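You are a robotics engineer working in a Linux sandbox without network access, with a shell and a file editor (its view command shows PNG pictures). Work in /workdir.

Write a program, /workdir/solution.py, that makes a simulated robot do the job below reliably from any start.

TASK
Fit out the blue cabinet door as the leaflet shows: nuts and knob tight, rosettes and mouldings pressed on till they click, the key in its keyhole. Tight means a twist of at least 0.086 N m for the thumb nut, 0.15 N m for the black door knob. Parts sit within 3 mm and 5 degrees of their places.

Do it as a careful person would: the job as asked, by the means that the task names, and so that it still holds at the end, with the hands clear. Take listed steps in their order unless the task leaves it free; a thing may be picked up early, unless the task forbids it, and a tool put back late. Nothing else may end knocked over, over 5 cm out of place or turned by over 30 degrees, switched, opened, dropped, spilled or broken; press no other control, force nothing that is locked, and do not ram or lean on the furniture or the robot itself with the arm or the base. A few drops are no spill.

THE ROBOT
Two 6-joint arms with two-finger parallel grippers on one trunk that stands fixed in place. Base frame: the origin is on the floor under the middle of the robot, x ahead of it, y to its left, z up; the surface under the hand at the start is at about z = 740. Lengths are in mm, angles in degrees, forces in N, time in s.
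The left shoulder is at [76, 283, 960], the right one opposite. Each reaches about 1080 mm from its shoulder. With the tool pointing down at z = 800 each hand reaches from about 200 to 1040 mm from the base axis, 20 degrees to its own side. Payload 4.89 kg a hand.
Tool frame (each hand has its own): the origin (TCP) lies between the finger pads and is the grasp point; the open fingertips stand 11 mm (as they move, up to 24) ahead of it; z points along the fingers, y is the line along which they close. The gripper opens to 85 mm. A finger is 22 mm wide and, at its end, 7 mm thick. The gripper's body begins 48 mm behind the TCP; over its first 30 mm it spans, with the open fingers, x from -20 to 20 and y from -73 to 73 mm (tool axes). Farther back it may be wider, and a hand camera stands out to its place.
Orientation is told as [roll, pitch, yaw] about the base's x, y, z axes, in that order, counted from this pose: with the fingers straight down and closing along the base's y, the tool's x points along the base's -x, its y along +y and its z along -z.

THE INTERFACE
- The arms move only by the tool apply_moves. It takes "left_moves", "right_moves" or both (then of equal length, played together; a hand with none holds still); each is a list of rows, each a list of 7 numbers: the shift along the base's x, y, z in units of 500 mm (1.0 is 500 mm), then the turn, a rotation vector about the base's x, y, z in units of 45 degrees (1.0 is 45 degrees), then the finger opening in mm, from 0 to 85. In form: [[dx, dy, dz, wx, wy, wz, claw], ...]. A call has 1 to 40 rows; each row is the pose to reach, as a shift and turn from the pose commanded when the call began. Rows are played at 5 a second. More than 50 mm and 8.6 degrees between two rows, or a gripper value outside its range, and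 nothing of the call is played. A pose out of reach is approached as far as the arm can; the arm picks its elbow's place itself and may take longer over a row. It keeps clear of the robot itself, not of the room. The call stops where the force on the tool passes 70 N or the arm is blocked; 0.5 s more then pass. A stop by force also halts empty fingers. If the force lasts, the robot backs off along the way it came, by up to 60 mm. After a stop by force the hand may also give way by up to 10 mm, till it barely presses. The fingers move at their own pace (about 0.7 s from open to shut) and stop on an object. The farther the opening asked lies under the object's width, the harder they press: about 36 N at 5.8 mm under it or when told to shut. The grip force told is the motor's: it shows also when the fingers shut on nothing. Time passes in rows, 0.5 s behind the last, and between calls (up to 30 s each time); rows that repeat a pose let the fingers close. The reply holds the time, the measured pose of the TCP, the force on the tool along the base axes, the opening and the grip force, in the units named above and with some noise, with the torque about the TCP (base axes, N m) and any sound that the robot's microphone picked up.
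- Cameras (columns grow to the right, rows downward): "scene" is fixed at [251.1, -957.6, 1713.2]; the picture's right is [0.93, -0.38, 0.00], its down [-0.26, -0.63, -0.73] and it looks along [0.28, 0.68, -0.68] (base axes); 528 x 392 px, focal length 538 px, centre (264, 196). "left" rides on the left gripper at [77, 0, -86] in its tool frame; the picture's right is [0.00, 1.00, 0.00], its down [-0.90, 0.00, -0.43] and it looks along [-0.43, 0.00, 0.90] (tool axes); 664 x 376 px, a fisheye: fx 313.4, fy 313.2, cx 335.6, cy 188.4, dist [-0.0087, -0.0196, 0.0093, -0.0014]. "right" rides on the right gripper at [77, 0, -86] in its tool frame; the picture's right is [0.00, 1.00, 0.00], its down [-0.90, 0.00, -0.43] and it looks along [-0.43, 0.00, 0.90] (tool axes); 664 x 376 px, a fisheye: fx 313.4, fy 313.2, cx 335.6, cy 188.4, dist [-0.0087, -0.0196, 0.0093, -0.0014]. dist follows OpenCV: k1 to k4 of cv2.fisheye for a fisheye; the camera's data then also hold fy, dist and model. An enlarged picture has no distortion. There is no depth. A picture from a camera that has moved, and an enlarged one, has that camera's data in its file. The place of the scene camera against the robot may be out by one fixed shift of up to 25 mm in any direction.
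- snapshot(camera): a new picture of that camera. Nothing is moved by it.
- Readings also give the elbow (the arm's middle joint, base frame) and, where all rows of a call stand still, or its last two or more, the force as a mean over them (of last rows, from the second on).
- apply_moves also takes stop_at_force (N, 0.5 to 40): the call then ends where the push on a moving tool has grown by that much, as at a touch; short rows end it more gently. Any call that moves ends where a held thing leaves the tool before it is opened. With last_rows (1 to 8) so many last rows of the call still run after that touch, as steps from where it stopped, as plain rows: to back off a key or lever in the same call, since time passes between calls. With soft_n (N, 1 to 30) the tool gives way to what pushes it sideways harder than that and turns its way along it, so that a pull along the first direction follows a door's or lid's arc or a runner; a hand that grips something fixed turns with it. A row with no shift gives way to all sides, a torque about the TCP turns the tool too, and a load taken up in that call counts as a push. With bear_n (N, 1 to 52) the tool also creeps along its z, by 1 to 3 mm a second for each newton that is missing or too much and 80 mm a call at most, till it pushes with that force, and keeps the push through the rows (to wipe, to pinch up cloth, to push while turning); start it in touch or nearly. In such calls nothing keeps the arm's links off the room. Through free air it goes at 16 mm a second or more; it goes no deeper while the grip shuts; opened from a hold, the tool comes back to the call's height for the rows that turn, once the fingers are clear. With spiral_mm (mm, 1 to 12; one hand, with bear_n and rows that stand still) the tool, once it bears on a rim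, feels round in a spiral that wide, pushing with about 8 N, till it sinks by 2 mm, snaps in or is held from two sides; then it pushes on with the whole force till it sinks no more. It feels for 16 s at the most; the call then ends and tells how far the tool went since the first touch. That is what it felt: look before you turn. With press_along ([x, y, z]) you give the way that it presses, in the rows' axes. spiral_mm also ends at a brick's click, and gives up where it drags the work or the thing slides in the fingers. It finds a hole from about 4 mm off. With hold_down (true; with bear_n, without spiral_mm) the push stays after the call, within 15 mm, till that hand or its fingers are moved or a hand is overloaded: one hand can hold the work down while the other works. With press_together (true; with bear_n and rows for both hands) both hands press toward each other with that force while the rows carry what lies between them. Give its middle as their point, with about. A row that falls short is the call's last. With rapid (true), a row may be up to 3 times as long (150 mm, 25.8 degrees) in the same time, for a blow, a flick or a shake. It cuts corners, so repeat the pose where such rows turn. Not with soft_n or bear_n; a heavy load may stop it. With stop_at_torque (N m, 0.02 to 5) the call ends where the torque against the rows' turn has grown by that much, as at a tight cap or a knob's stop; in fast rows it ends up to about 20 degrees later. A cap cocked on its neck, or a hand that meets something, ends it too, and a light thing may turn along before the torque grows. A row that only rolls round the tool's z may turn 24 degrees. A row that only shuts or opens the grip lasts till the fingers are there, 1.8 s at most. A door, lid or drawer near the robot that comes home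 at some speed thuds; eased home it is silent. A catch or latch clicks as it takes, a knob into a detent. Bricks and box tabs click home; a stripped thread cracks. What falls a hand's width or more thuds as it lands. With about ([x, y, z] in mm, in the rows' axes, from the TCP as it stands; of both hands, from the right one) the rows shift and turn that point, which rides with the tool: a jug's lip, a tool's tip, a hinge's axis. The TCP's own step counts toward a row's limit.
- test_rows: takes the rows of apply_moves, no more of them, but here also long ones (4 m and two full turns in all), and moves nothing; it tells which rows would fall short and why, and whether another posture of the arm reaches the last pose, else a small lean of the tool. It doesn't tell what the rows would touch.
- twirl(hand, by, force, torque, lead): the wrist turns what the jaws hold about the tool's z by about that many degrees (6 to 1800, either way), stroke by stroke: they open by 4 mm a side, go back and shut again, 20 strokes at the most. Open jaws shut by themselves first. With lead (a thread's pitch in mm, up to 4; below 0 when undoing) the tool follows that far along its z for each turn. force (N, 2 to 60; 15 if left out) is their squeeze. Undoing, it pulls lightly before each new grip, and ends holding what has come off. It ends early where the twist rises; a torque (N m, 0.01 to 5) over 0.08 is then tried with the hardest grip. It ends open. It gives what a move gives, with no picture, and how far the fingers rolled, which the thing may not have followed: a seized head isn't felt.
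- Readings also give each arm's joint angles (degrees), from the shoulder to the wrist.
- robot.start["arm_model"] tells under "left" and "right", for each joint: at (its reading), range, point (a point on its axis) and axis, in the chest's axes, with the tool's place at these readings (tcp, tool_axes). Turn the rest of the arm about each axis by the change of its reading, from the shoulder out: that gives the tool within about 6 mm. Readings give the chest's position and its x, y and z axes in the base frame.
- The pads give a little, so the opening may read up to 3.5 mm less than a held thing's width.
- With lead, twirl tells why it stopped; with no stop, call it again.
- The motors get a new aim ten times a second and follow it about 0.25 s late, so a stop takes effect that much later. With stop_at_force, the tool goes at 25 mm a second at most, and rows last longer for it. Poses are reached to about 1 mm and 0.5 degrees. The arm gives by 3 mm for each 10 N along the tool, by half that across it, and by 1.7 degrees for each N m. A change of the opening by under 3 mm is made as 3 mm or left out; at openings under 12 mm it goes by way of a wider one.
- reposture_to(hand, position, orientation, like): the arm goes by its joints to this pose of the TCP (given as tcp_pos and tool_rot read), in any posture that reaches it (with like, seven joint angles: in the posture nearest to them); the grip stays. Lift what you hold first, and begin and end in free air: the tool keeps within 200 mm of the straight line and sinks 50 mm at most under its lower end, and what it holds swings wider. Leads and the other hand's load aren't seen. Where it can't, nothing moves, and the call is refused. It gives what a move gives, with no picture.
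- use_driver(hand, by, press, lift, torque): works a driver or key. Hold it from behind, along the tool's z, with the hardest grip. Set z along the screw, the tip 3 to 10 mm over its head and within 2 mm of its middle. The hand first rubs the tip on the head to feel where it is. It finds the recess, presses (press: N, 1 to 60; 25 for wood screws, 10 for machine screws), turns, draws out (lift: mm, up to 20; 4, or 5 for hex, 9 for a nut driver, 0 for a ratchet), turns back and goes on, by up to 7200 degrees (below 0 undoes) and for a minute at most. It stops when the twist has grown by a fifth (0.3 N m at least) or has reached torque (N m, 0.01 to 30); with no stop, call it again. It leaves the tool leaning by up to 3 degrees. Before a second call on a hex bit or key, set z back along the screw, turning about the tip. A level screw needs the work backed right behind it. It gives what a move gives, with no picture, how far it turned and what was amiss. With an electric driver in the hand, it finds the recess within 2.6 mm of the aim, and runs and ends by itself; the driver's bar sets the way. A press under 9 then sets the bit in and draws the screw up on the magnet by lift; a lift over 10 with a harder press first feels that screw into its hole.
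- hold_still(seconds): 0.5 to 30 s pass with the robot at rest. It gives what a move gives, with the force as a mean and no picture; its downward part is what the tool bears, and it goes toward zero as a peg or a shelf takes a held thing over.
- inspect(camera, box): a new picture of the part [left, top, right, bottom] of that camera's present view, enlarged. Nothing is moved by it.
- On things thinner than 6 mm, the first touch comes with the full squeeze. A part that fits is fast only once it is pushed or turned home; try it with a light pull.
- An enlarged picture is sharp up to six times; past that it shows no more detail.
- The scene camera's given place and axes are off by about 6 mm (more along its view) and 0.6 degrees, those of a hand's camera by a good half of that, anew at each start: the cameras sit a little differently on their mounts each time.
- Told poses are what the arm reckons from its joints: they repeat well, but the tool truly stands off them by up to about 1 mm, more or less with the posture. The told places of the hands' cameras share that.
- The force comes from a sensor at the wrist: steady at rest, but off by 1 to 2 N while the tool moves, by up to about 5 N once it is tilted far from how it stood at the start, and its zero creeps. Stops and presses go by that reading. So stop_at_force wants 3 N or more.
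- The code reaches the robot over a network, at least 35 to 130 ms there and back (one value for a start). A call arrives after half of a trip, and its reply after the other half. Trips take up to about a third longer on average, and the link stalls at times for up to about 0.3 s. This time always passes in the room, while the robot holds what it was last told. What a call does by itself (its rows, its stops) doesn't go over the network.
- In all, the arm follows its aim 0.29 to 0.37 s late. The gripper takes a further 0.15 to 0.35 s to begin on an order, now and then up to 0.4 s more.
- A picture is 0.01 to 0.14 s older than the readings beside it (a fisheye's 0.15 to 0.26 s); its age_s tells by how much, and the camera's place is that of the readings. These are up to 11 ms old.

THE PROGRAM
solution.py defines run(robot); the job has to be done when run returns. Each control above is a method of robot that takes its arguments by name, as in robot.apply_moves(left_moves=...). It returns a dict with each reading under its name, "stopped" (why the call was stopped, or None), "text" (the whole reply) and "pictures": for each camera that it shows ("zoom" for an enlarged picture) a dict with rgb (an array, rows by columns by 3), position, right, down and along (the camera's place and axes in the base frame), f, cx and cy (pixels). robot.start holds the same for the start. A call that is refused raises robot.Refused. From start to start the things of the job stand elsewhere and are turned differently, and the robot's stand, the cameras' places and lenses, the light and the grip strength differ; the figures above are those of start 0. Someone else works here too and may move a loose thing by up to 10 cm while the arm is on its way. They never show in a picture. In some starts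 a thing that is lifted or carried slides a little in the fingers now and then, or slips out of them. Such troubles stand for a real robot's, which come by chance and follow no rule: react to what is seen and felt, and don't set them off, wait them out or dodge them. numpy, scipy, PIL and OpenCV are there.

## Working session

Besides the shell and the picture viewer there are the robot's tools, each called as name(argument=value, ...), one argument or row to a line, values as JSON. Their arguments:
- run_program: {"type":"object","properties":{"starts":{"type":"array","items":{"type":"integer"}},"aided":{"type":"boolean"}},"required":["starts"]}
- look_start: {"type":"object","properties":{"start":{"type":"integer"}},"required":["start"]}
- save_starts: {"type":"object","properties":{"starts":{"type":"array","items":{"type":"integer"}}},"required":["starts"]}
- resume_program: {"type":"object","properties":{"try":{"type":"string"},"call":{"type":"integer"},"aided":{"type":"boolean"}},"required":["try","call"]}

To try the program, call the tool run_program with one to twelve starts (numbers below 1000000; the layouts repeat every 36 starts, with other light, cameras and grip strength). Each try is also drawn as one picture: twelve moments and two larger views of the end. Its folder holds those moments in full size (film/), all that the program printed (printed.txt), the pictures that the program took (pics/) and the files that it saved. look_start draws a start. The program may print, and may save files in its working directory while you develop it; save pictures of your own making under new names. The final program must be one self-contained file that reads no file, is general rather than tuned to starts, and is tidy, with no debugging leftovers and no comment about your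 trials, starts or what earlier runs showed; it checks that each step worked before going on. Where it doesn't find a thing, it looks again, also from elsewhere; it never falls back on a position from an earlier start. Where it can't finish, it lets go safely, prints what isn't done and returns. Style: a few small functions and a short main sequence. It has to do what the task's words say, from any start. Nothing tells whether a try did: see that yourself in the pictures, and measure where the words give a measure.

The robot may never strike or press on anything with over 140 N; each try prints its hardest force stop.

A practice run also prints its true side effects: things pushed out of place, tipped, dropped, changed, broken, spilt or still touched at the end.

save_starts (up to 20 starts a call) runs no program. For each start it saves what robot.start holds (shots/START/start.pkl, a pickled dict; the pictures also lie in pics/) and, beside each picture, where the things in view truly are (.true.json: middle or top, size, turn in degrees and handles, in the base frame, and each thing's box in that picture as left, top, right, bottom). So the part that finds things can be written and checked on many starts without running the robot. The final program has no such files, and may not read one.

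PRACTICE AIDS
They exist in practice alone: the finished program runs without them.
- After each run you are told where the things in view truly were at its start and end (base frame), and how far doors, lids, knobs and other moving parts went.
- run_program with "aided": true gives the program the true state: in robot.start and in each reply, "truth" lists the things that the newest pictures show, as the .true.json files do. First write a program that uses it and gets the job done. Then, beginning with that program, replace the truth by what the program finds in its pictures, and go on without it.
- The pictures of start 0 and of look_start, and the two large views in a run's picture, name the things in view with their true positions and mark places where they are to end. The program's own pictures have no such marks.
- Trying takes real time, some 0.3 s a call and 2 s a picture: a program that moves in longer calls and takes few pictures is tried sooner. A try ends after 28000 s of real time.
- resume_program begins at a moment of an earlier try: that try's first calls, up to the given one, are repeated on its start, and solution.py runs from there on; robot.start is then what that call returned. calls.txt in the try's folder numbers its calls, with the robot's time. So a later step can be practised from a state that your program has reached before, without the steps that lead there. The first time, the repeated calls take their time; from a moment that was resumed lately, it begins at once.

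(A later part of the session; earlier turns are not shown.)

```bash
cd /workdir; cat src/e_upright.py src/f_anyhow.py
```

```text
# ---------------------------------------------------------------- finding parts that stand upright on the table

def probes(mark, margin=3.0):
    """Pairs of points just inside and just outside an outline, as many on each side."""
    if mark.corner:
        turn = np.linspace(0, 2 * np.pi, 24, endpoint=False)
        normals = np.c_[np.cos(turn), np.sin(turn)]
        points = normals * mark.corner
    else:
        normals = np.repeat([(1, 0), (0, 1), (-1, 0), (0, -1)], 8, 0)
        half = np.array([mark.half_x, mark.half_y])
        points = normals * half + np.abs(normals[:, ::-1]) * (half - 4) * np.tile(np.linspace(-1, 1, 8), 4)[:, None]
    return [np.c_[points + side * margin * normals + [mark.x, mark.y], np.zeros(len(points))] for side in (-1, 1)]


def candidates(view, kind, hues, door, area=WORK_AREA, scale=2.0):
    """Where on the table an outline of this kind has its material inside and a step to something else all round."""
    mark, material = kind.mark, kind.material
    layers = [view.pixels(grid(door, area, TABLE - DOOR_TOP + z, scale)) for z in {mark.bottom, mark.top}]
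    seen = np.all([view.sees(layer) for layer in layers], 0)
    matching = cv2.inRange(hues, material.least, material.most)
    fits = np.all([view.sample(matching, layer) > 127 for layer in layers], 0)
    if not (seen & fits).any():
        return
    level = np.min([view.sample(view.logs @ np.float32(material.step), layer) for layer in layers], 0)
    size, pad = int(2 * mark.half_y / scale) + 5, int(125 / scale)
    smooth = cv2.blur(np.where(seen, level, np.median(level[seen])), (size // 2, size // 2))
    cells = np.argwhere(seen & (cv2.morphologyEx(smooth, cv2.MORPH_TOPHAT, np.ones((size, size))) > 0.4)
                        & (cv2.blur(np.float32(fits), (size // 2, size // 2)) > 0.3))
    inside, outside = (np.pad(np.where(seen, layer, np.nan), pad, constant_values=np.nan)
                       for layer in (level - 9 * ~fits, level))
    stride, turns, scores = [inside.shape[1], 1], np.arange(0, 180 if kind.period else 1, 200 / mark.half_x), []
    for yaw in turns:
        inner, outer = (((cells + pad) @ stride)[:, None] + np.int64(np.rint(apply(frame(yaw=yaw), points)[:, :2] / scale))
                        @ stride for points in probes(mark))
        step = inside.ravel()[inner] - outside.ravel()[outer]
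        scores.append(np.nansum(np.clip(2.5 * step - 1.25, -1, 1) + 0.02 * np.clip(step, 0, 4), 1) / step.shape[1])
    score, turn = np.max(scores, 0), turns[np.argmax(scores, 0)]
    for _ in range(8):
        if not len(score) or score.max() < 0.35:
            return
        best = score.argmax()
        x, y = cells[best] * scale + [area.x - area.half_x, area.y - area.half_y]
        yield Part(kind, door @ frame(x, y, TABLE - DOOR_TOP, turn[best]), score[best])
        score[length(cells - cells[best]) * scale < (7 if kind is KNOB else 1.5 * mark.half_y + 5)] = 0


def measure(view, kind, place, reach=4.0):
    """Slides and turns a part from this frame onto the picture's edges. Its quality tells how well they fit."""
    fine = max(0.8, 2 * length(place[:3, 3] - view.eye) / view.focal)

    def placing(values, view):
        return place @ frame(values[0], values[1], 0, values[2] if kind.period else 0), view.camera

    values, share = fit_edges([view], kind.outline, placing, np.zeros(3), np.geomspace(max(reach, fine), fine, 4),
                              kind.material.edge)
    return Part(kind, placing(values, view)[0], share)


def certainty(view, part):
    """Under 1 for a knob without the glint that tells it from a shadow, or a moulding whose length is in doubt."""
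    if part.kind is KNOB:
        points = apply(part.place, np.vstack([rim(disc(radius, 0, 0), 25) for radius in (4, 8, 12)]))
        brightness = view.sample(view.logs, view.pixels(points)[None]).mean(2)
        return 1 if brightness.max() - np.median(brightness) > 0.5 else 0.7
    if part.kind not in (SHORT, LONG):
        return 1
    along = np.arange(-84, 85, 4)
    middle, *sides = view.pixels(apply(part.place, [[(x, y, 10) for x in along] for y in (0, 14, -14)]))[:, None]
    level = view.logs @ np.float32(CREAM.step)
    strip = (view.sample(level, middle) - np.min([view.sample(level, side) for side in sides], 0) > 0.8)[0]
    seen, beyond = view.sees(middle)[0], np.abs(np.abs(along) - 58) < 4
    if part.kind is LONG:
        return 1 if (strip & seen).sum() * 4 > 108 else 0.5
    return 0.5 if (strip & seen & beyond).sum() > 1 else 1 if seen[beyond].all() else 0.8


def refutes(view, part):
    """Whether the picture shows, along a good share of the part's outline, that it isn't there."""
    mark = part.kind.mark
    pixels = view.pixels(apply(part.place, [[points + [0, 0, z] for z in (mark.bottom, mark.top)]
                                            for points in probes(mark)]).reshape(4, -1, 3))
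    inside, outside = view.sample(view.logs @ np.float32(part.kind.material.step), pixels).reshape(2, 2, -1).min(1)
    return (view.sees(pixels).all(0) & (inside - outside < 0.25)).mean() > 0.3


def table_hues(view, door):
    pixels = view.pixels(grid(door, WORK_AREA, TABLE - DOOR_TOP, 6))
    return view.sample(view.hues, pixels)[view.sees(pixels)]


def detect(view, door):
    """What may be parts that stand upright on the table."""
    table = table_hues(view, door)
    if not len(table):
        return []
    hues = view.hues - np.median(table, 0)
    found = []
    for rough in [part for kind in UPRIGHT_KINDS for part in candidates(view, kind, hues, door)]:
        ways = [measure(view, rough.kind, rough.place @ frame(yaw=yaw))
                for yaw in ((0, 180) if rough.kind is HINGE else (0,))]
        part = max(ways, key=lambda way: way.quality)
        part.quality = (part.quality + rough.quality) / 2 * certainty(view, part)
        found.append(part)
    return found


def best_apart(parts):
    """The best of the parts that don't overlap; a large one goes before the small ones that its pieces resemble."""
    kept = []
    for part in sorted(parts, key=lambda part: -part.quality - 0.15 * np.log(part.kind.mark.half_x * part.kind.mark.half_y)):
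        if not any(part.overlaps(other) for other in kept):
            kept.append(part)
    return kept


# ---------------------------------------------------------------- finding a part that may lie any way up

class Scan:
    """A picture, made ready for scoring many frames of one kind of part near a point."""

    def __init__(self, view, kind, point, obstacles):
        self.view, self.shape, self.nearness = view, kind.shape, {}
        self.zoom = view.focal / length(point - view.eye)
        shades = cv2.GaussianBlur(np.sqrt(view.rgb + np.float32(15)), (0, 0), 1.4)
        dx, dy = (125 * cv2.Sobel(shades, cv2.CV_32F, *order) for order in ((1, 0), (0, 1)))
        edges = cv2.Canny(np.int16(dx), np.int16(dy), 90, 180, L2gradient=True) > 0
        turn = np.degrees(np.arctan2((2 * dx * dy).sum(2), (dx * dx - dy * dy).sum(2))) / 2 + 90
        self.distances = [cv2.distanceTransform(np.uint8(~edges | (np.abs(wrap(turn - way, 180)) > 16)), cv2.DIST_L2, 3)
                          for way in range(0, 180, 15)]
        hues = np.float32(view.hues - view.table_hue)
        self.foreign = cv2.inRange(hues, kind.material.least, kind.material.most).ravel() == 0
        self.light = view.logs.mean(2).ravel()
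        self.cover = view.cover(obstacles).ravel()

    def near(self, spread):
        """For edges that run in each of 12 directions: how much nearer each pixel is to one than its neighbours are."""
        if spread not in self.nearness:
            layers = [np.exp(-(distances / max(spread * self.zoom, 1.3)) ** 2) for distances in self.distances]
            size = int(self.zoom * (8 + 4 * spread))
            self.nearness = {spread: np.ravel([layer - cv2.blur(layer, (size, size)) for layer in layers])}
        return self.nearness[spread]

    def project(self, places, points):
        """Column, row and height of the points at each of the frames."""
        lens = np.c_[self.view.focal * np.eye(3, 2), np.r_[self.view.centre, 1]] @ inverse(self.view.camera)[:3]
        rows = np.float32(np.concatenate([lens @ places, places[:, 2:3]], 1))
        x, y, depth, height = np.swapaxes(rows[..., :3] @ np.swapaxes(points, -1, -2) + rows[..., 3:], 0, 1)
        return x / depth, y / depth, height

    def cells(self, x, y):
        rows, columns = self.view.free.shape
        return np.int32(np.clip(y + 0.5, 0, rows - 1)) * columns + np.int32(np.clip(x + 0.5, 0, columns - 1))

    def socket(self, places, x):
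        """1 where a hole in the underside shows dark, -1 where it doesn't, 0 where it can't be seen."""
        ring = np.float32([(x + r * a, r * b, 0) for r in (1.4, 4.6) for a, b in ((1, 0), (0, 1), (-1, 0), (0, -1))])
        *pixels, height = self.project(places, ring)
        cells = self.cells(*pixels)
        dark = np.sort(self.light[cells[:, 4:]], 1)[:, 1] - self.light[cells[:, :4]].mean(1)
        facing = (unit(places[:, :3, 3] - self.view.eye) * places[:, :3, 2]).sum(1) > 0.3
        return np.clip(10 * dark - 1.5, -1, 1) * facing * (self.cover[cells] < height + 3).all(1)

    def score(self, places, spread, every):
        """How well the part's edges, at each frame, lie within the spread of the picture's, with its colour inside."""
        sights = np.einsum('nij,ni->nj', places[:, :3, :3], self.view.eye - places[:, :3, 3]) - self.shape.middle
        outlines = self.shape.outlines[(np.float32(sights) @ np.float32(SIGHTS.T)).argmax(1), ::every]
        x, y, height = self.project(places, outlines.reshape(len(places), -1, 3))
        dx, dy, x, y = x[:, 1::2] - x[:, ::2], y[:, 1::2] - y[:, ::2], x[:, ::2], y[:, ::2]
        cells, way = self.cells(x, y), np.int32(np.arctan2(dy, dx) * np.float32(12 / np.pi) + 24.5) % 12
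        inward = np.float32(1.5 * self.zoom) / (np.hypot(dx, dy) + 1e-6)
        merit = self.near(spread)[way * len(self.cover) + cells] \
            - np.float32(0.3) * self.foreign[self.cells(x + dy * inward, y - dx * inward)]
        score = np.where(self.cover[cells] < height[:, ::2] + 3, merit, 0.1).mean(1)
        if spread <= 1 and self.shape.sockets:
            score += 0.08 * np.mean([self.socket(places, x) for x in self.shape.sockets], 0)
        return score + 0.02 * places[:, 2, 2]  # a tie goes to the right way up


def scores(scans, places, spread, every=1):
    return np.concatenate([np.mean([scan.score(batch, spread, every) for scan in scans], 0)
                           for batch in np.array_split(places, len(places) // 2000 + 1)])


def about_middle(shape, changes):
    return frame(*shape.middle) @ frames(changes) @ frame(*-shape.middle)


def climb(scans, places, spread, rounds):
    """Nudges each frame at random toward a better score. Returns the frames and their scores, the best first."""
    shape, every, each = scans[0].shape, 2 if spread > 1 else 1, np.arange(len(places))
    levers = np.array([np.delete(shape.size, axis).max() / 2 for axis in range(3)])
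    for _ in range(rounds):
        size = (len(places), 11, 6)
        nudges = RANDOM.normal(0, spread, size) * RANDOM.choice([0.15, 0.4, 1], size[:2])[..., None] \
            * (RANDOM.random(size) < 0.5) * np.r_[1 + shape.size / 80, 57 / levers]
        nudges[:, 0] = 0
        trials = places[:, None] @ about_middle(shape, nudges)
        merits = scores(scans, trials.reshape(-1, 4, 4), spread, every).reshape(size[:2])
        places, best = trials[each, merits.argmax(1)], merits.max(1)
    return places[np.argsort(-best)], -np.sort(-best)


def scatter(shape, point, radius, door, count):
    """Frames at random in which a part might lie within the radius of a point: on the table, the door or other parts."""
    postures = np.vstack([shape.rests[::10], np.repeat(np.r_[np.eye(3), -np.eye(3)], [15, 15, 15, 15, 15, 90], 0)])
    downs = unit(RANDOM.choice(postures, 20000) + RANDOM.normal(0, 0.2, (20000, 3)) * (RANDOM.random((20000, 1)) < 0.4))
    turns = np.degrees(np.c_[np.arctan2(-downs[:, 1], -downs[:, 2]), np.arcsin(downs[:, 0]), RANDOM.uniform(-np.pi, np.pi, 20000)])
    places = shape.stood(frames(np.c_[0 * turns, turns]) @ frame(*-shape.middle), 0)
    places = RANDOM.choice(np.float32(places), count)
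    spots = point + RANDOM.uniform(-radius, radius, (count, 3)) * [1, 1, 0]
    on_door = (np.abs(apply(inverse(door), spots))[:, :2] < (130, 165)).all(1) & (RANDOM.random(count) < 0.7)
    spots[:, 2] = np.where(on_door, DOOR_TOP, TABLE) + RANDOM.uniform(0, 25, count) * (RANDOM.random(count) < 0.3)
    places[:, :3, 3] += spots
    return places


def likely_places(scans, places, obstacles, count):
    """Rough frames for the part, grown from the best of many, that lie apart and inside no known thing."""
    shape = scans[0].shape

    def sift(places, apart, most):
        middles, kept = apply(places, [shape.middle])[:, 0], []
        for index in np.flatnonzero(clearance(middles, obstacles) > 1):
            if len(kept) < most and (length(middles[kept] - middles[index]) < 12).sum() < apart:
                kept.append(index)
        return places[kept]

    places = places[np.argsort(-scores(scans, places, 4, 5))[:len(places) // 20]]
    places = places[np.argsort(-scores(scans, places, 4))]
    for spread, rounds, most in ((4, 10, 400), (2, 16, 160), (1, 16, 60)):
        places = sift(places, most // count + 1, most)
        if len(places):
            places, _ = climb(scans, places, spread, rounds)
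    return sift(places, 1, count) if count > 1 else sift(places, 6, 6)


def best_place(scans, places):
    """The frame that fits best, grown from these and from the same turned over or slid along, and its score."""
    shape = scans[0].shape
    turns = [(0, 0, 0, roll, pitch, yaw) for roll in (0, 90, 180, 270) for pitch, yaw in ((0, 0), (0, 180), (90, 0), (-90, 0))]
    slides = np.arange(-0.5, 0.5, 4 / shape.radius)[:, None] * shape.radius * np.eye(6)[shape.size.argmax()]
    places, _ = climb(scans, np.vstack([places, *(places[:2, None] @ about_middle(shape, [*turns, *slides]))]), 2, 8)
    places, _ = climb(scans, places, 1, 15)
    places, merits = climb(scans, places[:12], 0.5, 25)
    return places[0], merits[0]


def steadied(shape, place):
    """A measured frame, put right where the part evidently rests on the table or the door."""
    rest = shape.settled(place[None])[0]
    if rest[2, :3] @ place[2, :3] > np.cos(np.radians(6)):
        for level in (TABLE, DOOR_TOP):
            if -3 < shape.bottom(place) - level < 2.4:
                rest[:2, 3] += (apply(place, [shape.middle]) - apply(rest, [shape.middle]))[0, :2]
                return shape.stood(rest if rest[2, 2] > 0.9999 else place, level)
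    return place


def closings(part):
    """The yaws at which level fingers meet the part squarely."""
    is_round = not part.kind.period or part.kind is PANEL
    axes = part.place[:3, (2, 0) if is_round else np.argsort(-part.kind.shape.size)].T
    x, y, _ = next(axis for axis in axes if abs(axis[2]) < 0.97)
    return np.degrees(np.arctan2(y, x)) + np.arange(0, 360, 30 if is_round and abs(axes[0, 2]) >= 0.97 else 90)


def contact(x, y, z):
    """For a surface in the frame of the fingertips: its middle and width between the pads, and how deep in them it
    is held. None if they don't meet it well inside their edges and opposite each other."""
    margin = np.minimum(11 - np.abs(x), z)
    x, y, z, margin = (values[margin > 0] for values in (x, y, z, margin))
    if len(x) < 40:
        return None
    sides = [y < y.min() + 0.25, y > y.max() - 0.25]
    depth = min(margin[side].mean() for side in sides)
    askew = np.hypot(*[values[sides[0]].mean() - values[sides[1]].mean() for values in (x, z)])
    if depth > 1 and askew < 4 + 0.15 * np.ptp(y) and 3 < np.ptp(y) < 78:
        return (y.min() + y.max()) / 2, np.ptp(y), min(depth, 5) - 0.2 * askew
    return None


def pinches(part):
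    """Grips with level fingers, at any lean, that get a sound hold on the part as it lies."""
    grips, skin = [], apply(part.place, part.kind.shape.skin)
    for yaw, lean in itertools.product(closings(part), (-40, -28, -15, 0, 15, 28, 40, 50, 60)):
        base, tilt = frame(*part.middle[:2], part.bottom, yaw), frame(pitch=lean)
        level = apply(inverse(base), skin)
        x, y, z = np.float32(apply(inverse(tilt), level).T)
        spans = np.ptp(level, axis=0)
        for along, height in itertools.product(np.linspace(level[:, 0].min(), level[:, 0].max(), 9 + 4 * int(spans[0] / 40)),
                                               np.arange(1, spans[2] - 2.5, 3.5)):
            tip = apply(inverse(tilt), [(along, 0, height)])[0] - [11 * np.sign(lean), 0, 0]
            if held := contact(x - tip[0], y, z - tip[2]):
                hand = base @ tilt @ frame(tip[0], held[0], tip[2] + fingertip(held[1]))
                grip = Grip(inverse(part.place) @ hand, held[1], 8 * (5 - held[2]) + 0.2 * np.hypot(along, held[0]))
                balls = gripper(grip.opening)
                way = apply(hand, balls[:, :3]) + np.array([0, 5, 12, 25])[:, None, None] * -DOWN
                if (clearance(way, [(part.place, part.kind.solid)]) > balls[:, 3] + 0.5).all():
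                    grips.append(grip)
    return [grips[index] for index in RANDOM.permutation(len(grips))[:1500]]
```

```bash
cd /workdir; cat src/g_bench.py
```

```text
# ---------------------------------------------------------------- what is where, and how to get there

CARRY = TABLE + 88  # a carried part's lowest point clears everything on the table and the door at this height
LOOKOUTS = [(-190, -60), (10, -60), (220, -60), (220, -320), (10, -320), (-190, -320),
            (-190, 170), (10, 170), (220, 170), (220, 410), (10, 410), (-190, 410)]
SPOTS = sorted(itertools.product(range(-300, 101, 25), range(-350, 351, 25)),
               key=lambda spot: np.hypot(spot[0] + 190, 0.6 * spot[1]))  # where parts may be put down
RELEASES = frames([(0, 0, 0, roll, pitch, 0) for roll in (0, 45, -45) for pitch in np.arange(-80, 81, 2.5 + roll ** 2 / 160)])

# goal: the part's frame where it is to be let go.
Plan = namedtuple('Plan', 'ease part arm grip goal')


def hover(hands, bottoms):
    """The poses above some hand frames at which what reaches down to the bottoms is at the carrying height."""
    poses = poses_of(hands)
    poses[..., 2] += CARRY - bottoms
    return poses


def solids(parts):
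    return [(part.place, part.kind.solid) for part in parts]


def easiest(plans):
    return max((plan for plan in plans if plan and np.isfinite(plan.ease)), key=lambda plan: plan.ease, default=None)


def releases(take):
    """Ways to let a held part go over the origin, as (cost, frame, frame at rest). It should end the right way up
    or nearer to that, and fall little."""
    shape, balls = take.part.kind.shape, gripper(take.grip.opening)
    places = shape.stood(RELEASES @ inverse(take.grip.hand), 0)
    rests = shape.settled(places, 12)
    lift = np.maximum(0.6 - (apply(places @ take.grip.hand, balls[:, :3])[..., 2] - balls[:, 3]).min(1), 0)
    middles, ends = (apply(each, [shape.middle])[:, 0] for each in (places, rests))
    turn, tilt = (np.degrees(np.arccos(np.clip(cosine, -1, 1)))
                  for cosine in ((places[:, 2, :3] * rests[:, 2, :3]).sum(1), rests[:, 2, 2]))
    costs = middles[:, 2] - ends[:, 2] + 3 * lift + 0.2 * turn + np.where(tilt > 1, 90 + tilt / 3, 0) \
        + 10 * (RELEASES[:, 2, 1] != 0)
    for index in np.argsort(costs)[:3]:
        home = frame(*-ends[index, :2])
        yield costs[index], frame(z=lift[index]) @ home @ places[index], home @ rests[index]


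class Bench:
    def __init__(self, robot):
        self.arms = [Arm(robot, 'right'), Arm(robot, 'left')]
        self.door = rough_door([View(picture) for picture in robot.start['pictures'].values()])
        self.leaflet, self.fixtures = None, []
        self.stock = Counter(HOLDER if seat.kind is KEY else seat.kind for seat in SEATS)  # what should lie about
        self.seen, self.fitted, self.duds, self.last_seen = [], [], [], {}
        self.held = None  # the plan for the part that is in a hand
        self.setbacks = 0  # in the present step; the more there were, the more the plans vary

    def lookouts(self):
        return apply(self.door, [(x, y, 0) for x, y in LOOKOUTS])

    def loose(self, kind=None):
        """The parts that still lie about: of each kind the likeliest of those seen."""
        likeliest = sorted(self.seen, key=lambda part: -part.sure - part.quality)
        return [part for each in ([kind] if kind else self.stock)
                for part in [part for part in likeliest if part.kind is each][:self.stock[each]]]

    def furniture(self):
        if self.leaflet is None:
            return [(self.door, ROOM + DOOR + [block(200, 420, -330, 330, -32, 100), block(250, 420, -330, 330, -32, 240)])]
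        return [(self.door, ROOM + DOOR)] + [(self.leaflet @ place, prisms) for place, prisms in LEAFLET] + self.fixtures

    def known(self):
        """What is sure to be there, and may hide a part."""
        return [(self.door, DOOR[:6] + ROOM[3:])] + self.furniture()[1:] \
            + solids(self.fitted + [part for part in self.loose() if part.sure])

    def obstacles(self, arm, without=(), more=()):
        resting = [(frames(other.rest), [disc(100, -30, 330)]) for other in self.arms if other is not arm]
        parts = [part for part in [*self.loose(), *self.fitted, *more] if part not in without]
        return self.furniture() + [(np.eye(4), [TRUNK])] + resting + solids(parts)

    def is_dud(self, part):
        return any(dud.kind is part.kind and length(dud.middle - part.middle) < 12 for dud in self.duds)

    def note(self, view):
        """Brings the list of the parts that stand on the table up to date with a picture."""
        examined, others = ([part for part in self.seen if part.examined is flag] for flag in (True, False))
        for place, prisms in [(self.door, [prism]) for prism in DOOR[:6] + ROOM[3:]] + self.furniture()[1:] \
                + solids(self.fitted + examined):
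            view.hide(apply(place, cloud(prisms, 10)))
        fresh = [part for part in detect(view, self.door) if self.room(part, part.place[None], [])[0] > -4]
        fresh = best_apart([part for part in fresh if not self.is_dud(part)])
        for part in others:
            twin = next((other for other in fresh if part.matches(other)), None)
            if twin:
                fresh.remove(twin)
                part.place = twin.place if twin.quality > part.quality else part.place
                part.quality = max(part.quality, twin.quality)
            elif part.upright and length(part.at - view.eye) < min(1.5 * (view.eye[2] - TABLE), 360) and refutes(view, part):
                part.quality, self.last_seen[part.kind] = 0, part.middle
        self.seen = examined + best_apart([part for part in others + fresh if part.quality > 0.42])

    def route(self, arm, target, opening, load):
        """Poses by way of which the arm gets to the target without touching anything."""
        start, target, obstacles = arm.pose, arm.unwound(target), self.obstacles(arm)
        allowed = np.minimum(arm.gaps([start, target], opening, obstacles, load).min(0) - 2, 3)
        hubs = apply(self.door, [(x, y, z) for x in (-220, -100, 20) for y in (-250, 0, 250) for z in (150, 270)])
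        ways = [[]] + [[np.r_[hub, start[3:]], np.r_[hub, target[3:]]] for hub in hubs]
        ways += [[np.r_[start[:3], 0, 0, start[5]], *way, np.r_[target[:3], 0, 0, target[5]]] for way in ways]
        ways += [[raised(start, up), *[raised(pose, up * (pose[2] < CARRY + 90)) for pose in way], raised(target, up)]
                 for way in ways for up in (50, 130)]
        ways = [arm.unwound([start, *way, target]) for way in ways]
        for way in sorted(ways, key=lambda way: length(np.diff(way[:, :3], axis=0)).sum() + 10 * len(way)):
            if all((arm.gaps(line(a, b, 25), opening, obstacles, load) > allowed).all() for a, b in zip(way, way[1:])):
                return way[1:]
        raise Trouble(f'the {arm.side} arm has no free way')

    def go(self, arm, target, claw=None, load=None):
        """Takes one arm to a pose in free air, after the other has gone to rest."""
        for other in self.arms:
            if other is not arm and not other.resting:
                for pose in self.route(other, other.rest, round(other.width), None):
                    other.reach(pose)
        for pose in self.route(arm, target, max(round(arm.width), claw or 0), load):
            arm.reach(pose, claw)

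    def arms_for(self, point):
        """Both arms, first the one on the point's side."""
        return self.arms if apply(inverse(self.door), [point])[0, 1] < 40 else self.arms[::-1]

    def look_at(self, point, height=310, yaw=0):
        """A picture of a point of the table, from above it or as near to that as either hand gets."""
        offsets = np.array([(x, y, 0) for x in range(-300, 101, 20) for y in range(-160, 161, 40)], float)
        ideal = frames(np.r_[point[:2], TABLE + height, 0, 0, yaw]) @ frame(-20)
        poses = poses_of(ideal) + np.c_[offsets, 0 * offsets][np.argsort(length(offsets), kind='stable')]
        for batch, arm in itertools.product(np.array_split(poses, 9), self.arms_for(point)):
            free = arm.gaps(batch, 85, self.obstacles(arm)).min(1) > 3
            if free.any():
                self.go(arm, batch[free.argmax()], 85)
                return arm.picture()
        raise Trouble('no place to look from')

    def look_round(self, point, radius):
        """Pictures of a ball round a point by one hand, from four directions that are free and far apart."""
        yaw, slant, far = np.array(list(itertools.product(range(0, 360, 20), (10, 24, 38, 48), (190, 240, 300)))).T
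        yaw = yaw + RANDOM.uniform(0, 20)
        sights = frames(np.c_[np.zeros((len(yaw), 4)), -slant, yaw])[:, :3, 2]
        eyes = np.c_[point + sights * (far + radius)[:, None], np.zeros((len(yaw), 2)), yaw]
        poses = poses_of(frames(eyes) @ frame(*-Arm.CAMERA[:3, 3]))
        clear = clearance(point + sights[:, None] * np.arange(15, 200, 8)[:, None], self.known()).min(1)
        options = [(arm, arm.gaps(poses, 85, self.obstacles(arm)).min(1) > 3) for arm in self.arms_for(point)]
        arm, free = options[int(options[1][1].sum() > 1.3 * options[0][1].sum())]
        if not free.any():
            return []
        merit = np.where(free, 3 * np.clip(clear, -5, 7) - far / 12 - 3 * np.maximum(slant - 38, 0), -np.inf)
        apart, picks = slant / 5, []
        while len(picks) < 4:
            picks.append((merit + apart).argmax())
            apart = np.degrees(np.arccos(np.clip(sights @ sights[picks].T, -1, 1))).min(1)
        views = []
        for pose in sorted(arm.unwound(poses[picks]), key=lambda pose: pose[5]):
            self.go(arm, pose, 85)
            views.append(arm.picture(point, radius))
        return views

    def ease(self, arm, hands, bottoms, opening, obstacles):
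        """How well the hand comes straight down to each frame, for a part that reaches down so far: -inf if it can't."""
        low, high = poses_of(hands), hover(hands, bottoms)
        score, ok = np.full(len(hands), -np.inf), arm.links(hands)[2] > 0
        if ok.any():
            gaps = np.min([arm.gaps(low[ok] + share * (high - low)[ok], opening, obstacles) for share in (0, 0.3, 1)], 0)
            tight = (np.maximum(8 - gaps[:, 1:], 0) ** 2).sum(1) + 0.3 * np.maximum(40 - gaps[:, -1], 0)
            turned = 0.1 * np.abs(low[ok, 5]) + np.abs(low[ok, 4]) + RANDOM.uniform(0, 15 * self.setbacks, ok.sum())
            score[ok] = np.where(gaps.min(1) > 0.4, -tight - turned, -np.inf)
        return score

    def takes(self, part, grips, without=(), more=()):
        """The plans, as yet without a goal, by which either hand can take a part: the easiest first."""
        plans = []
        for arm, opening in itertools.product(self.arms, {grip.opening for grip in grips}):
            alike = [grip for grip in grips if grip.opening == opening]
            scores = self.ease(arm, part.place @ np.array([grip.hand for grip in alike]), part.bottom, opening,
                               self.obstacles(arm, [part, *without], more))
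            plans += [Plan(score - grip.flaw, part, arm, grip, None) for score, grip in zip(scores, alike)]
        return sorted((plan for plan in plans if np.isfinite(plan.ease)), key=lambda plan: -plan.ease)

    def direct(self, part, seat):
        """The easiest plan that takes a part straight to its seat, or None."""
        kind, plans = part.kind, []
        takes = self.takes(part, kind.grips((0,) if kind in THREADS or kind in PUSHES else (0, -15, -28, 15, 28)))
        if kind is KEY:
            takes = takes if part.place[2, 2] > 0.95 else self.takes(part, pinches(part))
        for arm in self.arms:
            own = [take for take in takes if take.arm is arm][:(400 if kind is KEY else 24) if kind.period else 1]
            goals = [arm.door @ seat.place @ frame(yaw=yaw) for yaw in range(0, 360, kind.period or 15)]
            ways = [take._replace(goal=goal) for take in own for goal in goals]
            if ways:
                scores = self.ease(arm, np.array([way.goal @ way.grip.hand for way in ways]), goals[0][2, 3],
                                   max(take.grip.opening for take in own), self.obstacles(arm, [part]))
                plans += [way._replace(ease=way.ease + score) for way, score in zip(ways, scores)]
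        return easiest(plans)

    def awkward(self):
        """The loose parts that have fallen over, and those that the fittings before them will cover or hem in."""
        kinds = [seat.kind for seat in SEATS]
        for part in (part for part in self.loose() if part.kind not in (KEY, HOLDER)):
            earlier = [Part(seat.kind, self.door @ seat.place) for seat in SEATS[:kinds.index(part.kind)]]
            gone = [other for other in self.loose() if other.kind in kinds[:len(earlier)]]
            x, y, _ = np.abs(apply(inverse(self.door), [part.at])[0])
            if not part.upright or (PANEL in kinds[:len(earlier)] if x < 51 and y < 89 else
                                    x < 220 and y < 220 and not self.takes(part, part.kind.grips(), gone, earlier)):
                yield part

    def room(self, part, places, neighbours):
        """How far the part would be from the furniture and the neighbours in each of these frames on the table."""
        others = solids(other for other in neighbours if other is not part)
        skin = part.kind.shape.skin
        return clearance(apply(places, skin[::len(skin) // 150]),
                         [(self.door, ROOM[1:] + DOOR)] + self.furniture()[1:] + others).min(1)

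    def aside(self, takes):
        """A plan, from one of these, that puts the part on a free spot of the table, as upright as can be; or None."""
        firsts = {}
        for take in takes:  # the best two for each arm and turn of the hand
            firsts.setdefault((take.arm, *np.rint(take.grip.hand[:3, :3].ravel() * 20)), []).append(take)
        ways = [(cost - 0.15 * take.ease, take, *places) for alike in firsts.values() for take in alike[:4] + alike[4::12]
                for cost, *places in releases(take)]
        spots = self.door @ frames([(x, y, TABLE - DOOR_TOP, 0, 0, yaw) for x, y in SPOTS for yaw in range(0, 360, 30)])
        free = None
        for _, take, place, rest in sorted(ways, key=lambda way: way[0])[:60]:
            part, arm = take.part, take.arm
            if free is None:
                free = spots[self.room(part, spots @ rest, self.loose()) > 25]
                free = free[length(free[:, :2, 3] - part.middle[:2]) > 20][:360]
            goals = free[self.room(part, free @ rest, self.loose()) > 25] @ place
            scores = self.ease(arm, goals @ take.grip.hand, TABLE, take.grip.opening, self.obstacles(arm, [part]))
            if np.isfinite(scores).any():
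                return take._replace(goal=goals[(scores - 0.1 * np.arange(len(scores))).argmax()])
        return None

    def press(self, part, shifts, leans=(0,)):
        """The easiest plan that sets the shut fingers on the part's top and goes with it by these shifts, or None."""
        skin = apply(part.place, part.kind.shape.skin)
        top = np.r_[part.middle[:2], skin[length((skin - part.middle)[:, :2]) < 9, 2].max()] + shifts[0]
        tips = np.array([frame(*top, yaw, lean) @ frame(-11 * np.sign(lean), 0, fingertip(0))
                         for yaw in range(0, 360, 15) for lean in leans])
        plans = []
        for arm in self.arms:
            scores = np.min([self.ease(arm, frame(*shift - shifts[0]) @ tips, part.bottom, 0, self.obstacles(arm, [part]))
                             for shift in shifts], 0)
            grip = Grip(inverse(part.place) @ tips[scores.argmax()], 0, 0)
            plans.append(Plan(scores.max(), part, arm, grip, frame(*shifts[-1] - shifts[0]) @ part.place))
        return easiest(plans)

    def drag(self, part):
        """A plan that slides a part, under the shut fingers, to where they can get round it, or None."""
        grips = pinches(part)[:150]
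        for far, angle in itertools.product((15, 30, 50, 75, 105, 140), np.radians(range(0, 360, 30))):
            along = np.array([np.cos(angle), np.sin(angle), 0])
            way = np.array([frame(*step * along) @ part.place for step in np.linspace(0, far, 8)])
            room = self.room(part, way, self.loose())
            if room.min() < min(room[0] - 0.5, 4):
                continue
            ends = self.takes(Part(part.kind, way[-1]), grips, [part])
            behind = np.array([-5, far / 2 - 5, far - 5])[:, None] * along  # so that the fingers hook a crest if they slide
            plan = ends and ends[0].ease > -150 and self.press(part, behind, (0, -20, -35, -45, 20, 35, 45))
            if plan:
                return plan
        return None
```

```bash
cd /workdir; cat src/h_job.py
```

```text
# ---------------------------------------------------------------- looking

def door_views(bench, arm):
    """Pictures of the door from different places and turns of one hand."""
    heading, views = np.degrees(arm.heading(bench.door[:3, 3])), []
    spots = [(-140, 0, 228, 0), (-30, 110 * arm.sign, 228, 0), (-30, -110 * arm.sign, 228, 0)]
    for x, y, z, yaw in spots + [(0, 0, 158, heading + turn) for turn in (-115, 0, 115)]:
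        bench.go(arm, np.r_[bench.door[:3, 3] + (x, y, z), 0, 0, yaw], 85)
        views.append(arm.picture())
    return views


def hide_door(views, door):
    for view, prism in itertools.product(views, DOOR[:6]):
        view.hide(apply(door, cloud([prism], 10)))


def find_door(bench, arm):
    """Finds the door as this hand has it, the error of its camera, and the table's hue in it."""
    for _ in range(3):
        views = door_views(bench, arm)
        arm.door, arm.camera_error, share = calibrate(views, rough_door(views[:3]))
        bench.door = arm.door
        if share > 0.4:
            hide_door(views, arm.door)
            arm.table_hue = np.median(np.vstack([table_hues(view, arm.door) for view in views]), 0)
            return
    raise Lost('the door was not found')


def survey(bench):
    """Finds the door, the leaflet and the loose parts, which all stand upright at first."""
    for arm in bench.arms:
        arm.reach(arm.rest)
    for arm in bench.arms:
        find_door(bench, arm)
    views = [bench.look_at(spot) for spot in bench.lookouts()]
    hide_door(views, bench.door)
    bench.leaflet = find_leaflet([view for view, (x, _) in zip(views, LOOKOUTS) if x > 200], bench.door)
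    for view in views:
        bench.note(view)
    for side in (1, -1):  # the door's window is deep, so the camera has to be right over it
        bench.note(bench.look_at(apply(bench.door, [(0, 47 * side, 0)])[0], 200, 90 * side))
    for part in bench.loose():
        part.sure = part.quality > 0.6


def scan_round(bench, kind, point, radius, count):
    """Looks round a point. Returns the pictures, and so many rough frames for a part of this kind within the radius."""
    known = bench.known()
    scans = [Scan(view, kind, point, known) for view in bench.look_round(point, radius + kind.shape.radius)]
    trials = scatter(kind.shape, point, radius, bench.door, 100000 + 100 * int(radius) ** 2)
    return scans, likely_places(scans, trials, known, count) if scans else []


def examine(bench, part):
    """Finds out from close by how a part lies. Returns whether it is there."""
    bench.seen = [other for other in bench.seen if other is not part]
    kind, bench.last_seen[part.kind] = part.kind, part.middle
    scans, places = scan_round(bench, kind, part.middle, 15 + kind.shape.radius / 4, 1)
    place, score = best_place(scans, places) if len(places) else (None, 0)
    if score < 0.35:
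        bench.duds.append(part)
        return False
    found = Part(kind, steadied(kind.shape, place), score, sure=True, examined=True)
    bench.seen = [other for other in bench.seen if other.sure or clearance([other.middle], solids([found]))[0] > 8] + [found]
    return True


def search(bench, kind):
    """Looks over the bench patch by patch, outward from where a missing part was last, till it shows."""
    near = bench.last_seen.get(kind, bench.door[:3, 3])
    for shift in (0, 90):
        steps = sorted(itertools.product(range(shift - 900, 901, 180), repeat=2), key=lambda step: np.hypot(*step))
        for spot in np.r_[near[:2], TABLE + 25] + np.c_[steps, np.zeros(len(steps))]:
            if distance(WORK_AREA, apply(inverse(bench.door), [spot]))[0] < 60:
                scans, places = scan_round(bench, kind, spot, 100, 4)
                likely = [Part(kind, place) for place in places if scores(scans, place[None], 1)[0] > 0.24]
                if any(examine(bench, part) for part in likely if not bench.is_dud(part)):
                    return
        bench.duds.clear()
    raise Lost(f'a {kind.name} was not found')


def aim(bench, plan, opening):
    """Brings the hand over a part and measures it. Returns whether it still lies as planned."""
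    arm, part, before = plan.arm, plan.part, plan.part.place
    above = hover(before @ plan.grip.hand, part.bottom)
    bench.go(arm, above, 85 if arm.gaps(above, 85, bench.obstacles(arm)).min() > 3 else opening)
    view = arm.picture()
    if part.examined:
        part.sure = scores([Scan(view, part.kind, part.middle, bench.known()[:1])], before[None], 3)[0] > 0.08
    close = measure(view, part.kind, before) if part.upright else Part(part.kind, before)
    bench.note(view)
    if not part.sure or part not in bench.loose():
        return False
    if close.quality > 0.35:
        part.place = close.place
    return length(part.at - before[:3, 3]) < 4 and abs(poses_of(inverse(before) @ part.place)[5]) < 5


# ---------------------------------------------------------------- handling

def descend(arm, pose, opening):
    """Comes down on a pose in stages, which evens out the joints' friction, and stops at anything in the way."""
    arm.stay(opening, rows=1)
    arm.reach(raised(pose, 50))
    arm.reach(raised(pose, 16), stop_at_force=8)
    if arm.move(pose, step=3, stop_at_force=6) and arm.pose[2] > pose[2] + 2.5:
        raise Trouble(f'something is in the way of the {arm.side} hand')


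def lower(arm, pose, free):
    """Lowers the hand, through the last free mm gently, till it touches. Returns how far over the pose it is then."""
    arm.reach(raised(pose, free + 12), stop_at_force=8)
    arm.reach(raised(pose, free + 3), step=3, stop_at_force=8)
    arm.move(raised(pose, -3), step=1.2, stop_at_force=3)
    return arm.pose[2] - pose[2]


def lift(arm):
    arm.move(raised(arm.pose, max(CARRY + 30 - arm.pose[2], 10)), step=25)


def let_go(arm, opening):
    """Opens the fingers, draws them back and lifts them."""
    arm.stay(opening)
    arm.move(poses_of(frames(arm.pose) @ frame(z=20)), step=10)
    lift(arm)


def holds(plan):
    return abs(plan.arm.width - plan.grip.width) < 2.5 + 0.1 * plan.grip.width


def check_grip(plan):
    if not holds(plan):
        raise Trouble(f'the {plan.part.kind.name} is not in the fingers as it should be')


def take(bench, plan):
    """Grips and lifts a part. Returns the plan with the grip as it came out."""
    part, arm, grip = plan.part, plan.arm, plan.grip
    bench.seen.remove(part)
    bench.duds.clear()
    bench.last_seen[part.kind] = part.middle
    descend(arm, poses_of(part.place @ grip.hand), grip.opening)
    arm.stay(0)
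    check_grip(plan)
    miss = apply(inverse(part.place @ grip.hand), [arm.pose[:3]])[0]
    bench.held = plan = plan._replace(grip=grip._replace(hand=grip.hand @ frame(miss[0], 0, miss[2])))
    arm.reach(hover(frames(arm.pose), part.bottom), step=25)
    return plan


def carry(bench, plan, height):
    """Brings the held part to a height over its goal."""
    kind, arm, hand = plan.part.kind, plan.arm, plan.grip.hand
    bench.go(arm, hover(plan.goal @ hand, kind.shape.bottom(plan.goal)), load=apply(inverse(hand), cloud(kind.solid, 12)))
    arm.reach(raised(poses_of(plan.goal @ hand), height))
    check_grip(plan)


def release(bench):
    let_go(bench.held.arm, bench.held.grip.opening)
    bench.held = None


def put_down(bench, plan):
    carry(bench, plan, 35)
    lower(plan.arm, poses_of(plan.goal @ plan.grip.hand), 6)
    release(bench)
    bench.seen.append(Part(plan.part.kind, plan.part.kind.shape.settled(plan.goal[None])[0], 1, examined=True))


def drag(bench, plan):
    arm, part, pose = plan.arm, plan.part, poses_of(plan.part.place @ plan.grip.hand)
    bench.seen.remove(part)
    bench.last_seen[part.kind] = Part(part.kind, plan.goal).middle
    arm.stay(0)
    arm.reach(raised(pose, 45))
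    lower(arm, pose, 8)
    way = line(arm.aim, arm.aim + np.r_[plan.goal[:3, 3] - part.at, 0, 0, 0], 5)
    arm.play([arm.aim] * 4 + list(way), bear_n=6, press_along=[0, 0, -1])
    let_go(arm, 0)


def make_reachable(bench, parts):
    """Moves one of these parts, or else a part that hems it in, a step toward where it can go to its seat."""
    neighbours = [other for other in bench.loose() if other not in parts and other.kind is not HOLDER
                  and clearance(apply(other.place, other.kind.shape.skin), solids(parts)).min() < 20]
    for part in parts + neighbours:
        if plan := bench.aside(bench.takes(part, pinches(part))):
            if aim(bench, plan, plan.grip.opening):
                put_down(bench, take(bench, plan))
            return
    for part in parts:
        if plan := bench.drag(part):
            if aim(bench, plan, 0):
                drag(bench, plan)
            return
    parts[0].sure = False
    raise Trouble(f'a {parts[0].kind.name} cannot be reached')


def recover(bench):
    """After some trouble: puts down a part that is still held, and frees the hands."""
    plan = bench.held
    if plan and holds(plan):
        lift(plan.arm)
        put_down(bench, bench.aside([plan]) or plan._replace(goal=plan.part.place))
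    elif plan:
        bench.last_seen[plan.part.kind] = plan.arm.pose[:3]
    bench.held = None
    for arm in bench.arms:
        if arm.pose[2] < CARRY + 20:
            let_go(arm, arm.claw or min(arm.width + 6, 85))


# ---------------------------------------------------------------- fitting

def line_up(bench, plan):
    """The pose that seats the held part, from one picture that shows both it and the door."""
    arm, grip = plan.arm, plan.grip.hand
    view, hand = arm.picture(), frames(arm.pose)
    held = Part(plan.part.kind, hand @ inverse(grip))
    if held.kind is HINGE:
        held = measure(view, HINGE, held.place, 3)
        if held.quality < 0.35:
            raise Trouble('the hinge has moved in the fingers')
        grip = inverse(held.place) @ hand
    for part in [held, *bench.fitted]:
        view.hide(apply(part.place, cloud(part.kind.solid, 12)))
    return poses_of(door_shift(view, arm.door) @ plan.goal @ grip)


def set_on(plan, pose, seat):
    """Lowers the held part over its studs or into its hole, feeling round for them if need be."""
    if lower(plan.arm, pose, seat.entry) > seat.rest + 1.7 and seat.kind is not HINGE:
        plan.arm.stay(rows=5, bear_n=7, press_along=[0, 0, -1], spiral_mm=4)
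    check_grip(plan)
    if plan.arm.pose[2] - pose[2] > seat.rest + 3.2:
        raise Trouble(f'the {seat.kind.name} does not go on')


def screw_down(arm, kind, pose, least):
    """Twirls a part till it is tight, which it can't be before the least turn. Returns whether it came tight.

    The fingers keep their height, clear of the hinge, as it runs down in them.
    """
    turned = 0
    for _ in range(8):
        stop = arm.call('twirl', hand=arm.side, by=1800, force=15, torque=THREADS[kind], lead=0.1) or ''
        turned += float(arm.reply['text'].split('fingers rolled:')[1].split()[0])
        if 'rose to the torque' in stop and turned > least:
            return True
        if stop:  # a twist that comes early is a finger that touches below; else the fingers have slipped off above
            pose = raised(pose, 0.8 if 'twist' in stop else -0.8)
        pose[5] = arm.pose[5]
        arm.stay(kind.width + 8)
        arm.play([raised(pose, 4), raised(pose, 4), raised(pose, 2), pose])
    return False


def press_home(bench, part, force):
    """Presses on the middle of a part with the shut fingers. Returns whether it clicked."""
    plan = bench.press(part, np.zeros((1, 3)))
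    if plan is None:
        return False
    arm, clicks, hand = plan.arm, plan.arm.clicks, part.place @ plan.grip.hand
    bench.go(arm, hover(hand, part.bottom), 0)
    lower(arm, poses_of(hand), 4)
    arm.stay(rows=10, bear_n=force)
    let_go(arm, 0)
    return arm.clicks > clicks


def install(bench, plan, seat):
    """Takes a part to its seat and makes it fast. Returns whether it was felt or heard to go home."""
    kind, arm, clicks = seat.kind, plan.arm, plan.arm.clicks
    plan = take(bench, plan)
    carry(bench, plan, seat.entry + 20)
    pose = line_up(bench, plan)
    set_on(plan, pose, seat)
    home = kind not in THREADS or screw_down(arm, kind, raised(pose, seat.rest), 1800)
    if kind in PUSHES and abs(plan.grip.hand[0, 3]) < 20:
        arm.stay(rows=10, bear_n=PUSHES[kind])
    release(bench)
    if kind in PUSHES:
        home = arm.clicks > clicks or press_home(bench, Part(kind, plan.goal), PUSHES[kind])
    if not home:
        bench.seen.append(Part(kind, plan.goal, 1, examined=True))
    return home


def on_seat(bench, part, seat):
    x, y, z, roll, pitch, yaw = poses_of(inverse(bench.door @ seat.place) @ part.place)
    return np.hypot(x, y) < 2.5 and z < seat.rest + 2.5 and np.hypot(roll, pitch) < 8 \
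        and abs(wrap(yaw, seat.kind.period or 1)) < 5


def make_fast(bench, part, seat):
    """Presses or screws home a part that was found resting on its seat."""
    kind, part.place = part.kind, bench.door @ seat.place
    if kind in PUSHES and not press_home(bench, part, PUSHES[kind] + 15):
        print(f'Not sure: a {kind.name} was pressed on, but no click was heard')
    if kind in THREADS:
        part.place = part.place @ frame(z=seat.rest)
        plan = easiest(bench.takes(part, kind.grips()))
        if plan is None:
            raise Lost(f'a {kind.name} cannot be reached to tighten it')
        hand = plan.arm.door @ seat.place @ frame(z=seat.rest) @ plan.grip.hand
        bench.go(plan.arm, hover(hand, part.bottom), plan.grip.opening)
        descend(plan.arm, poses_of(hand), plan.grip.opening)
        tight = screw_down(plan.arm, kind, poses_of(hand), -1)
        let_go(plan.arm, plan.grip.opening)
        if not tight:
            raise Lost(f'a {kind.name} does not come tight')
    bench.seen.remove(part)


def advance(bench, seat):
    """Does the next thing that a step of the leaflet needs. Returns whether the step is done."""
    parts = bench.loose(seat.kind)
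    if doubtful := [part for part in bench.loose() if not part.sure]:
        examine(bench, doubtful[0])
    elif missing := [kind for kind, count in bench.stock.items() if len(bench.loose(kind)) < count]:
        search(bench, missing[0])
    elif seated := [part for part in parts if on_seat(bench, part, seat)]:
        make_fast(bench, seated[0], seat)
        return True
    elif awkward := next(bench.awkward(), None):
        make_reachable(bench, [awkward])
    elif plan := easiest([bench.direct(part, seat) for part in parts]):
        return aim(bench, plan, plan.grip.opening) and install(bench, plan, seat)
    else:
        make_reachable(bench, parts)
    return False


def turn_to_key(bench):
    """From here on the key is a part of its own, to be examined in its holder."""
    for holder in bench.loose(HOLDER):
        bench.fixtures.append((holder.place, [WOOD_BLOCK]))
        bench.seen = [Part(KEY, holder.place @ KEY_TIP, 1, examined=True)]
    bench.stock = Counter([KEY])


def fit(bench, seat):
    """One step of the leaflet, taken up again after any trouble."""
    bench.setbacks, troubled = 0, False
    while bench.setbacks < 12:
        try:
            if troubled:
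                recover(bench)
            troubled = False
            if any(advance(bench, seat) for _ in range(20)):
                bench.stock[seat.kind] -= 1
                bench.fitted.append(Part(seat.kind, bench.door @ seat.place))
                return
            bench.setbacks += 4
        except Trouble as trouble:
            print(trouble)
            bench.setbacks, troubled = bench.setbacks + 1, True
    raise Lost(f'a {seat.kind.name} could not be fitted')


def withdraw(bench):
    try:
        recover(bench)
        for arm in bench.arms:
            bench.go(arm, arm.rest)
    except Trouble as trouble:
        print(trouble)


def run(robot):
    bench = Bench(robot)
    try:
        survey(bench)
        for seat in SEATS:
            if seat.kind is KEY:
                turn_to_key(bench)
            fit(bench, seat)
    except (Lost, Trouble) as trouble:
        print(f'Stopped: {trouble}. Not fitted:', ', '.join(seat.kind.name for seat in SEATS[len(bench.fitted):]))
    withdraw(bench)
```

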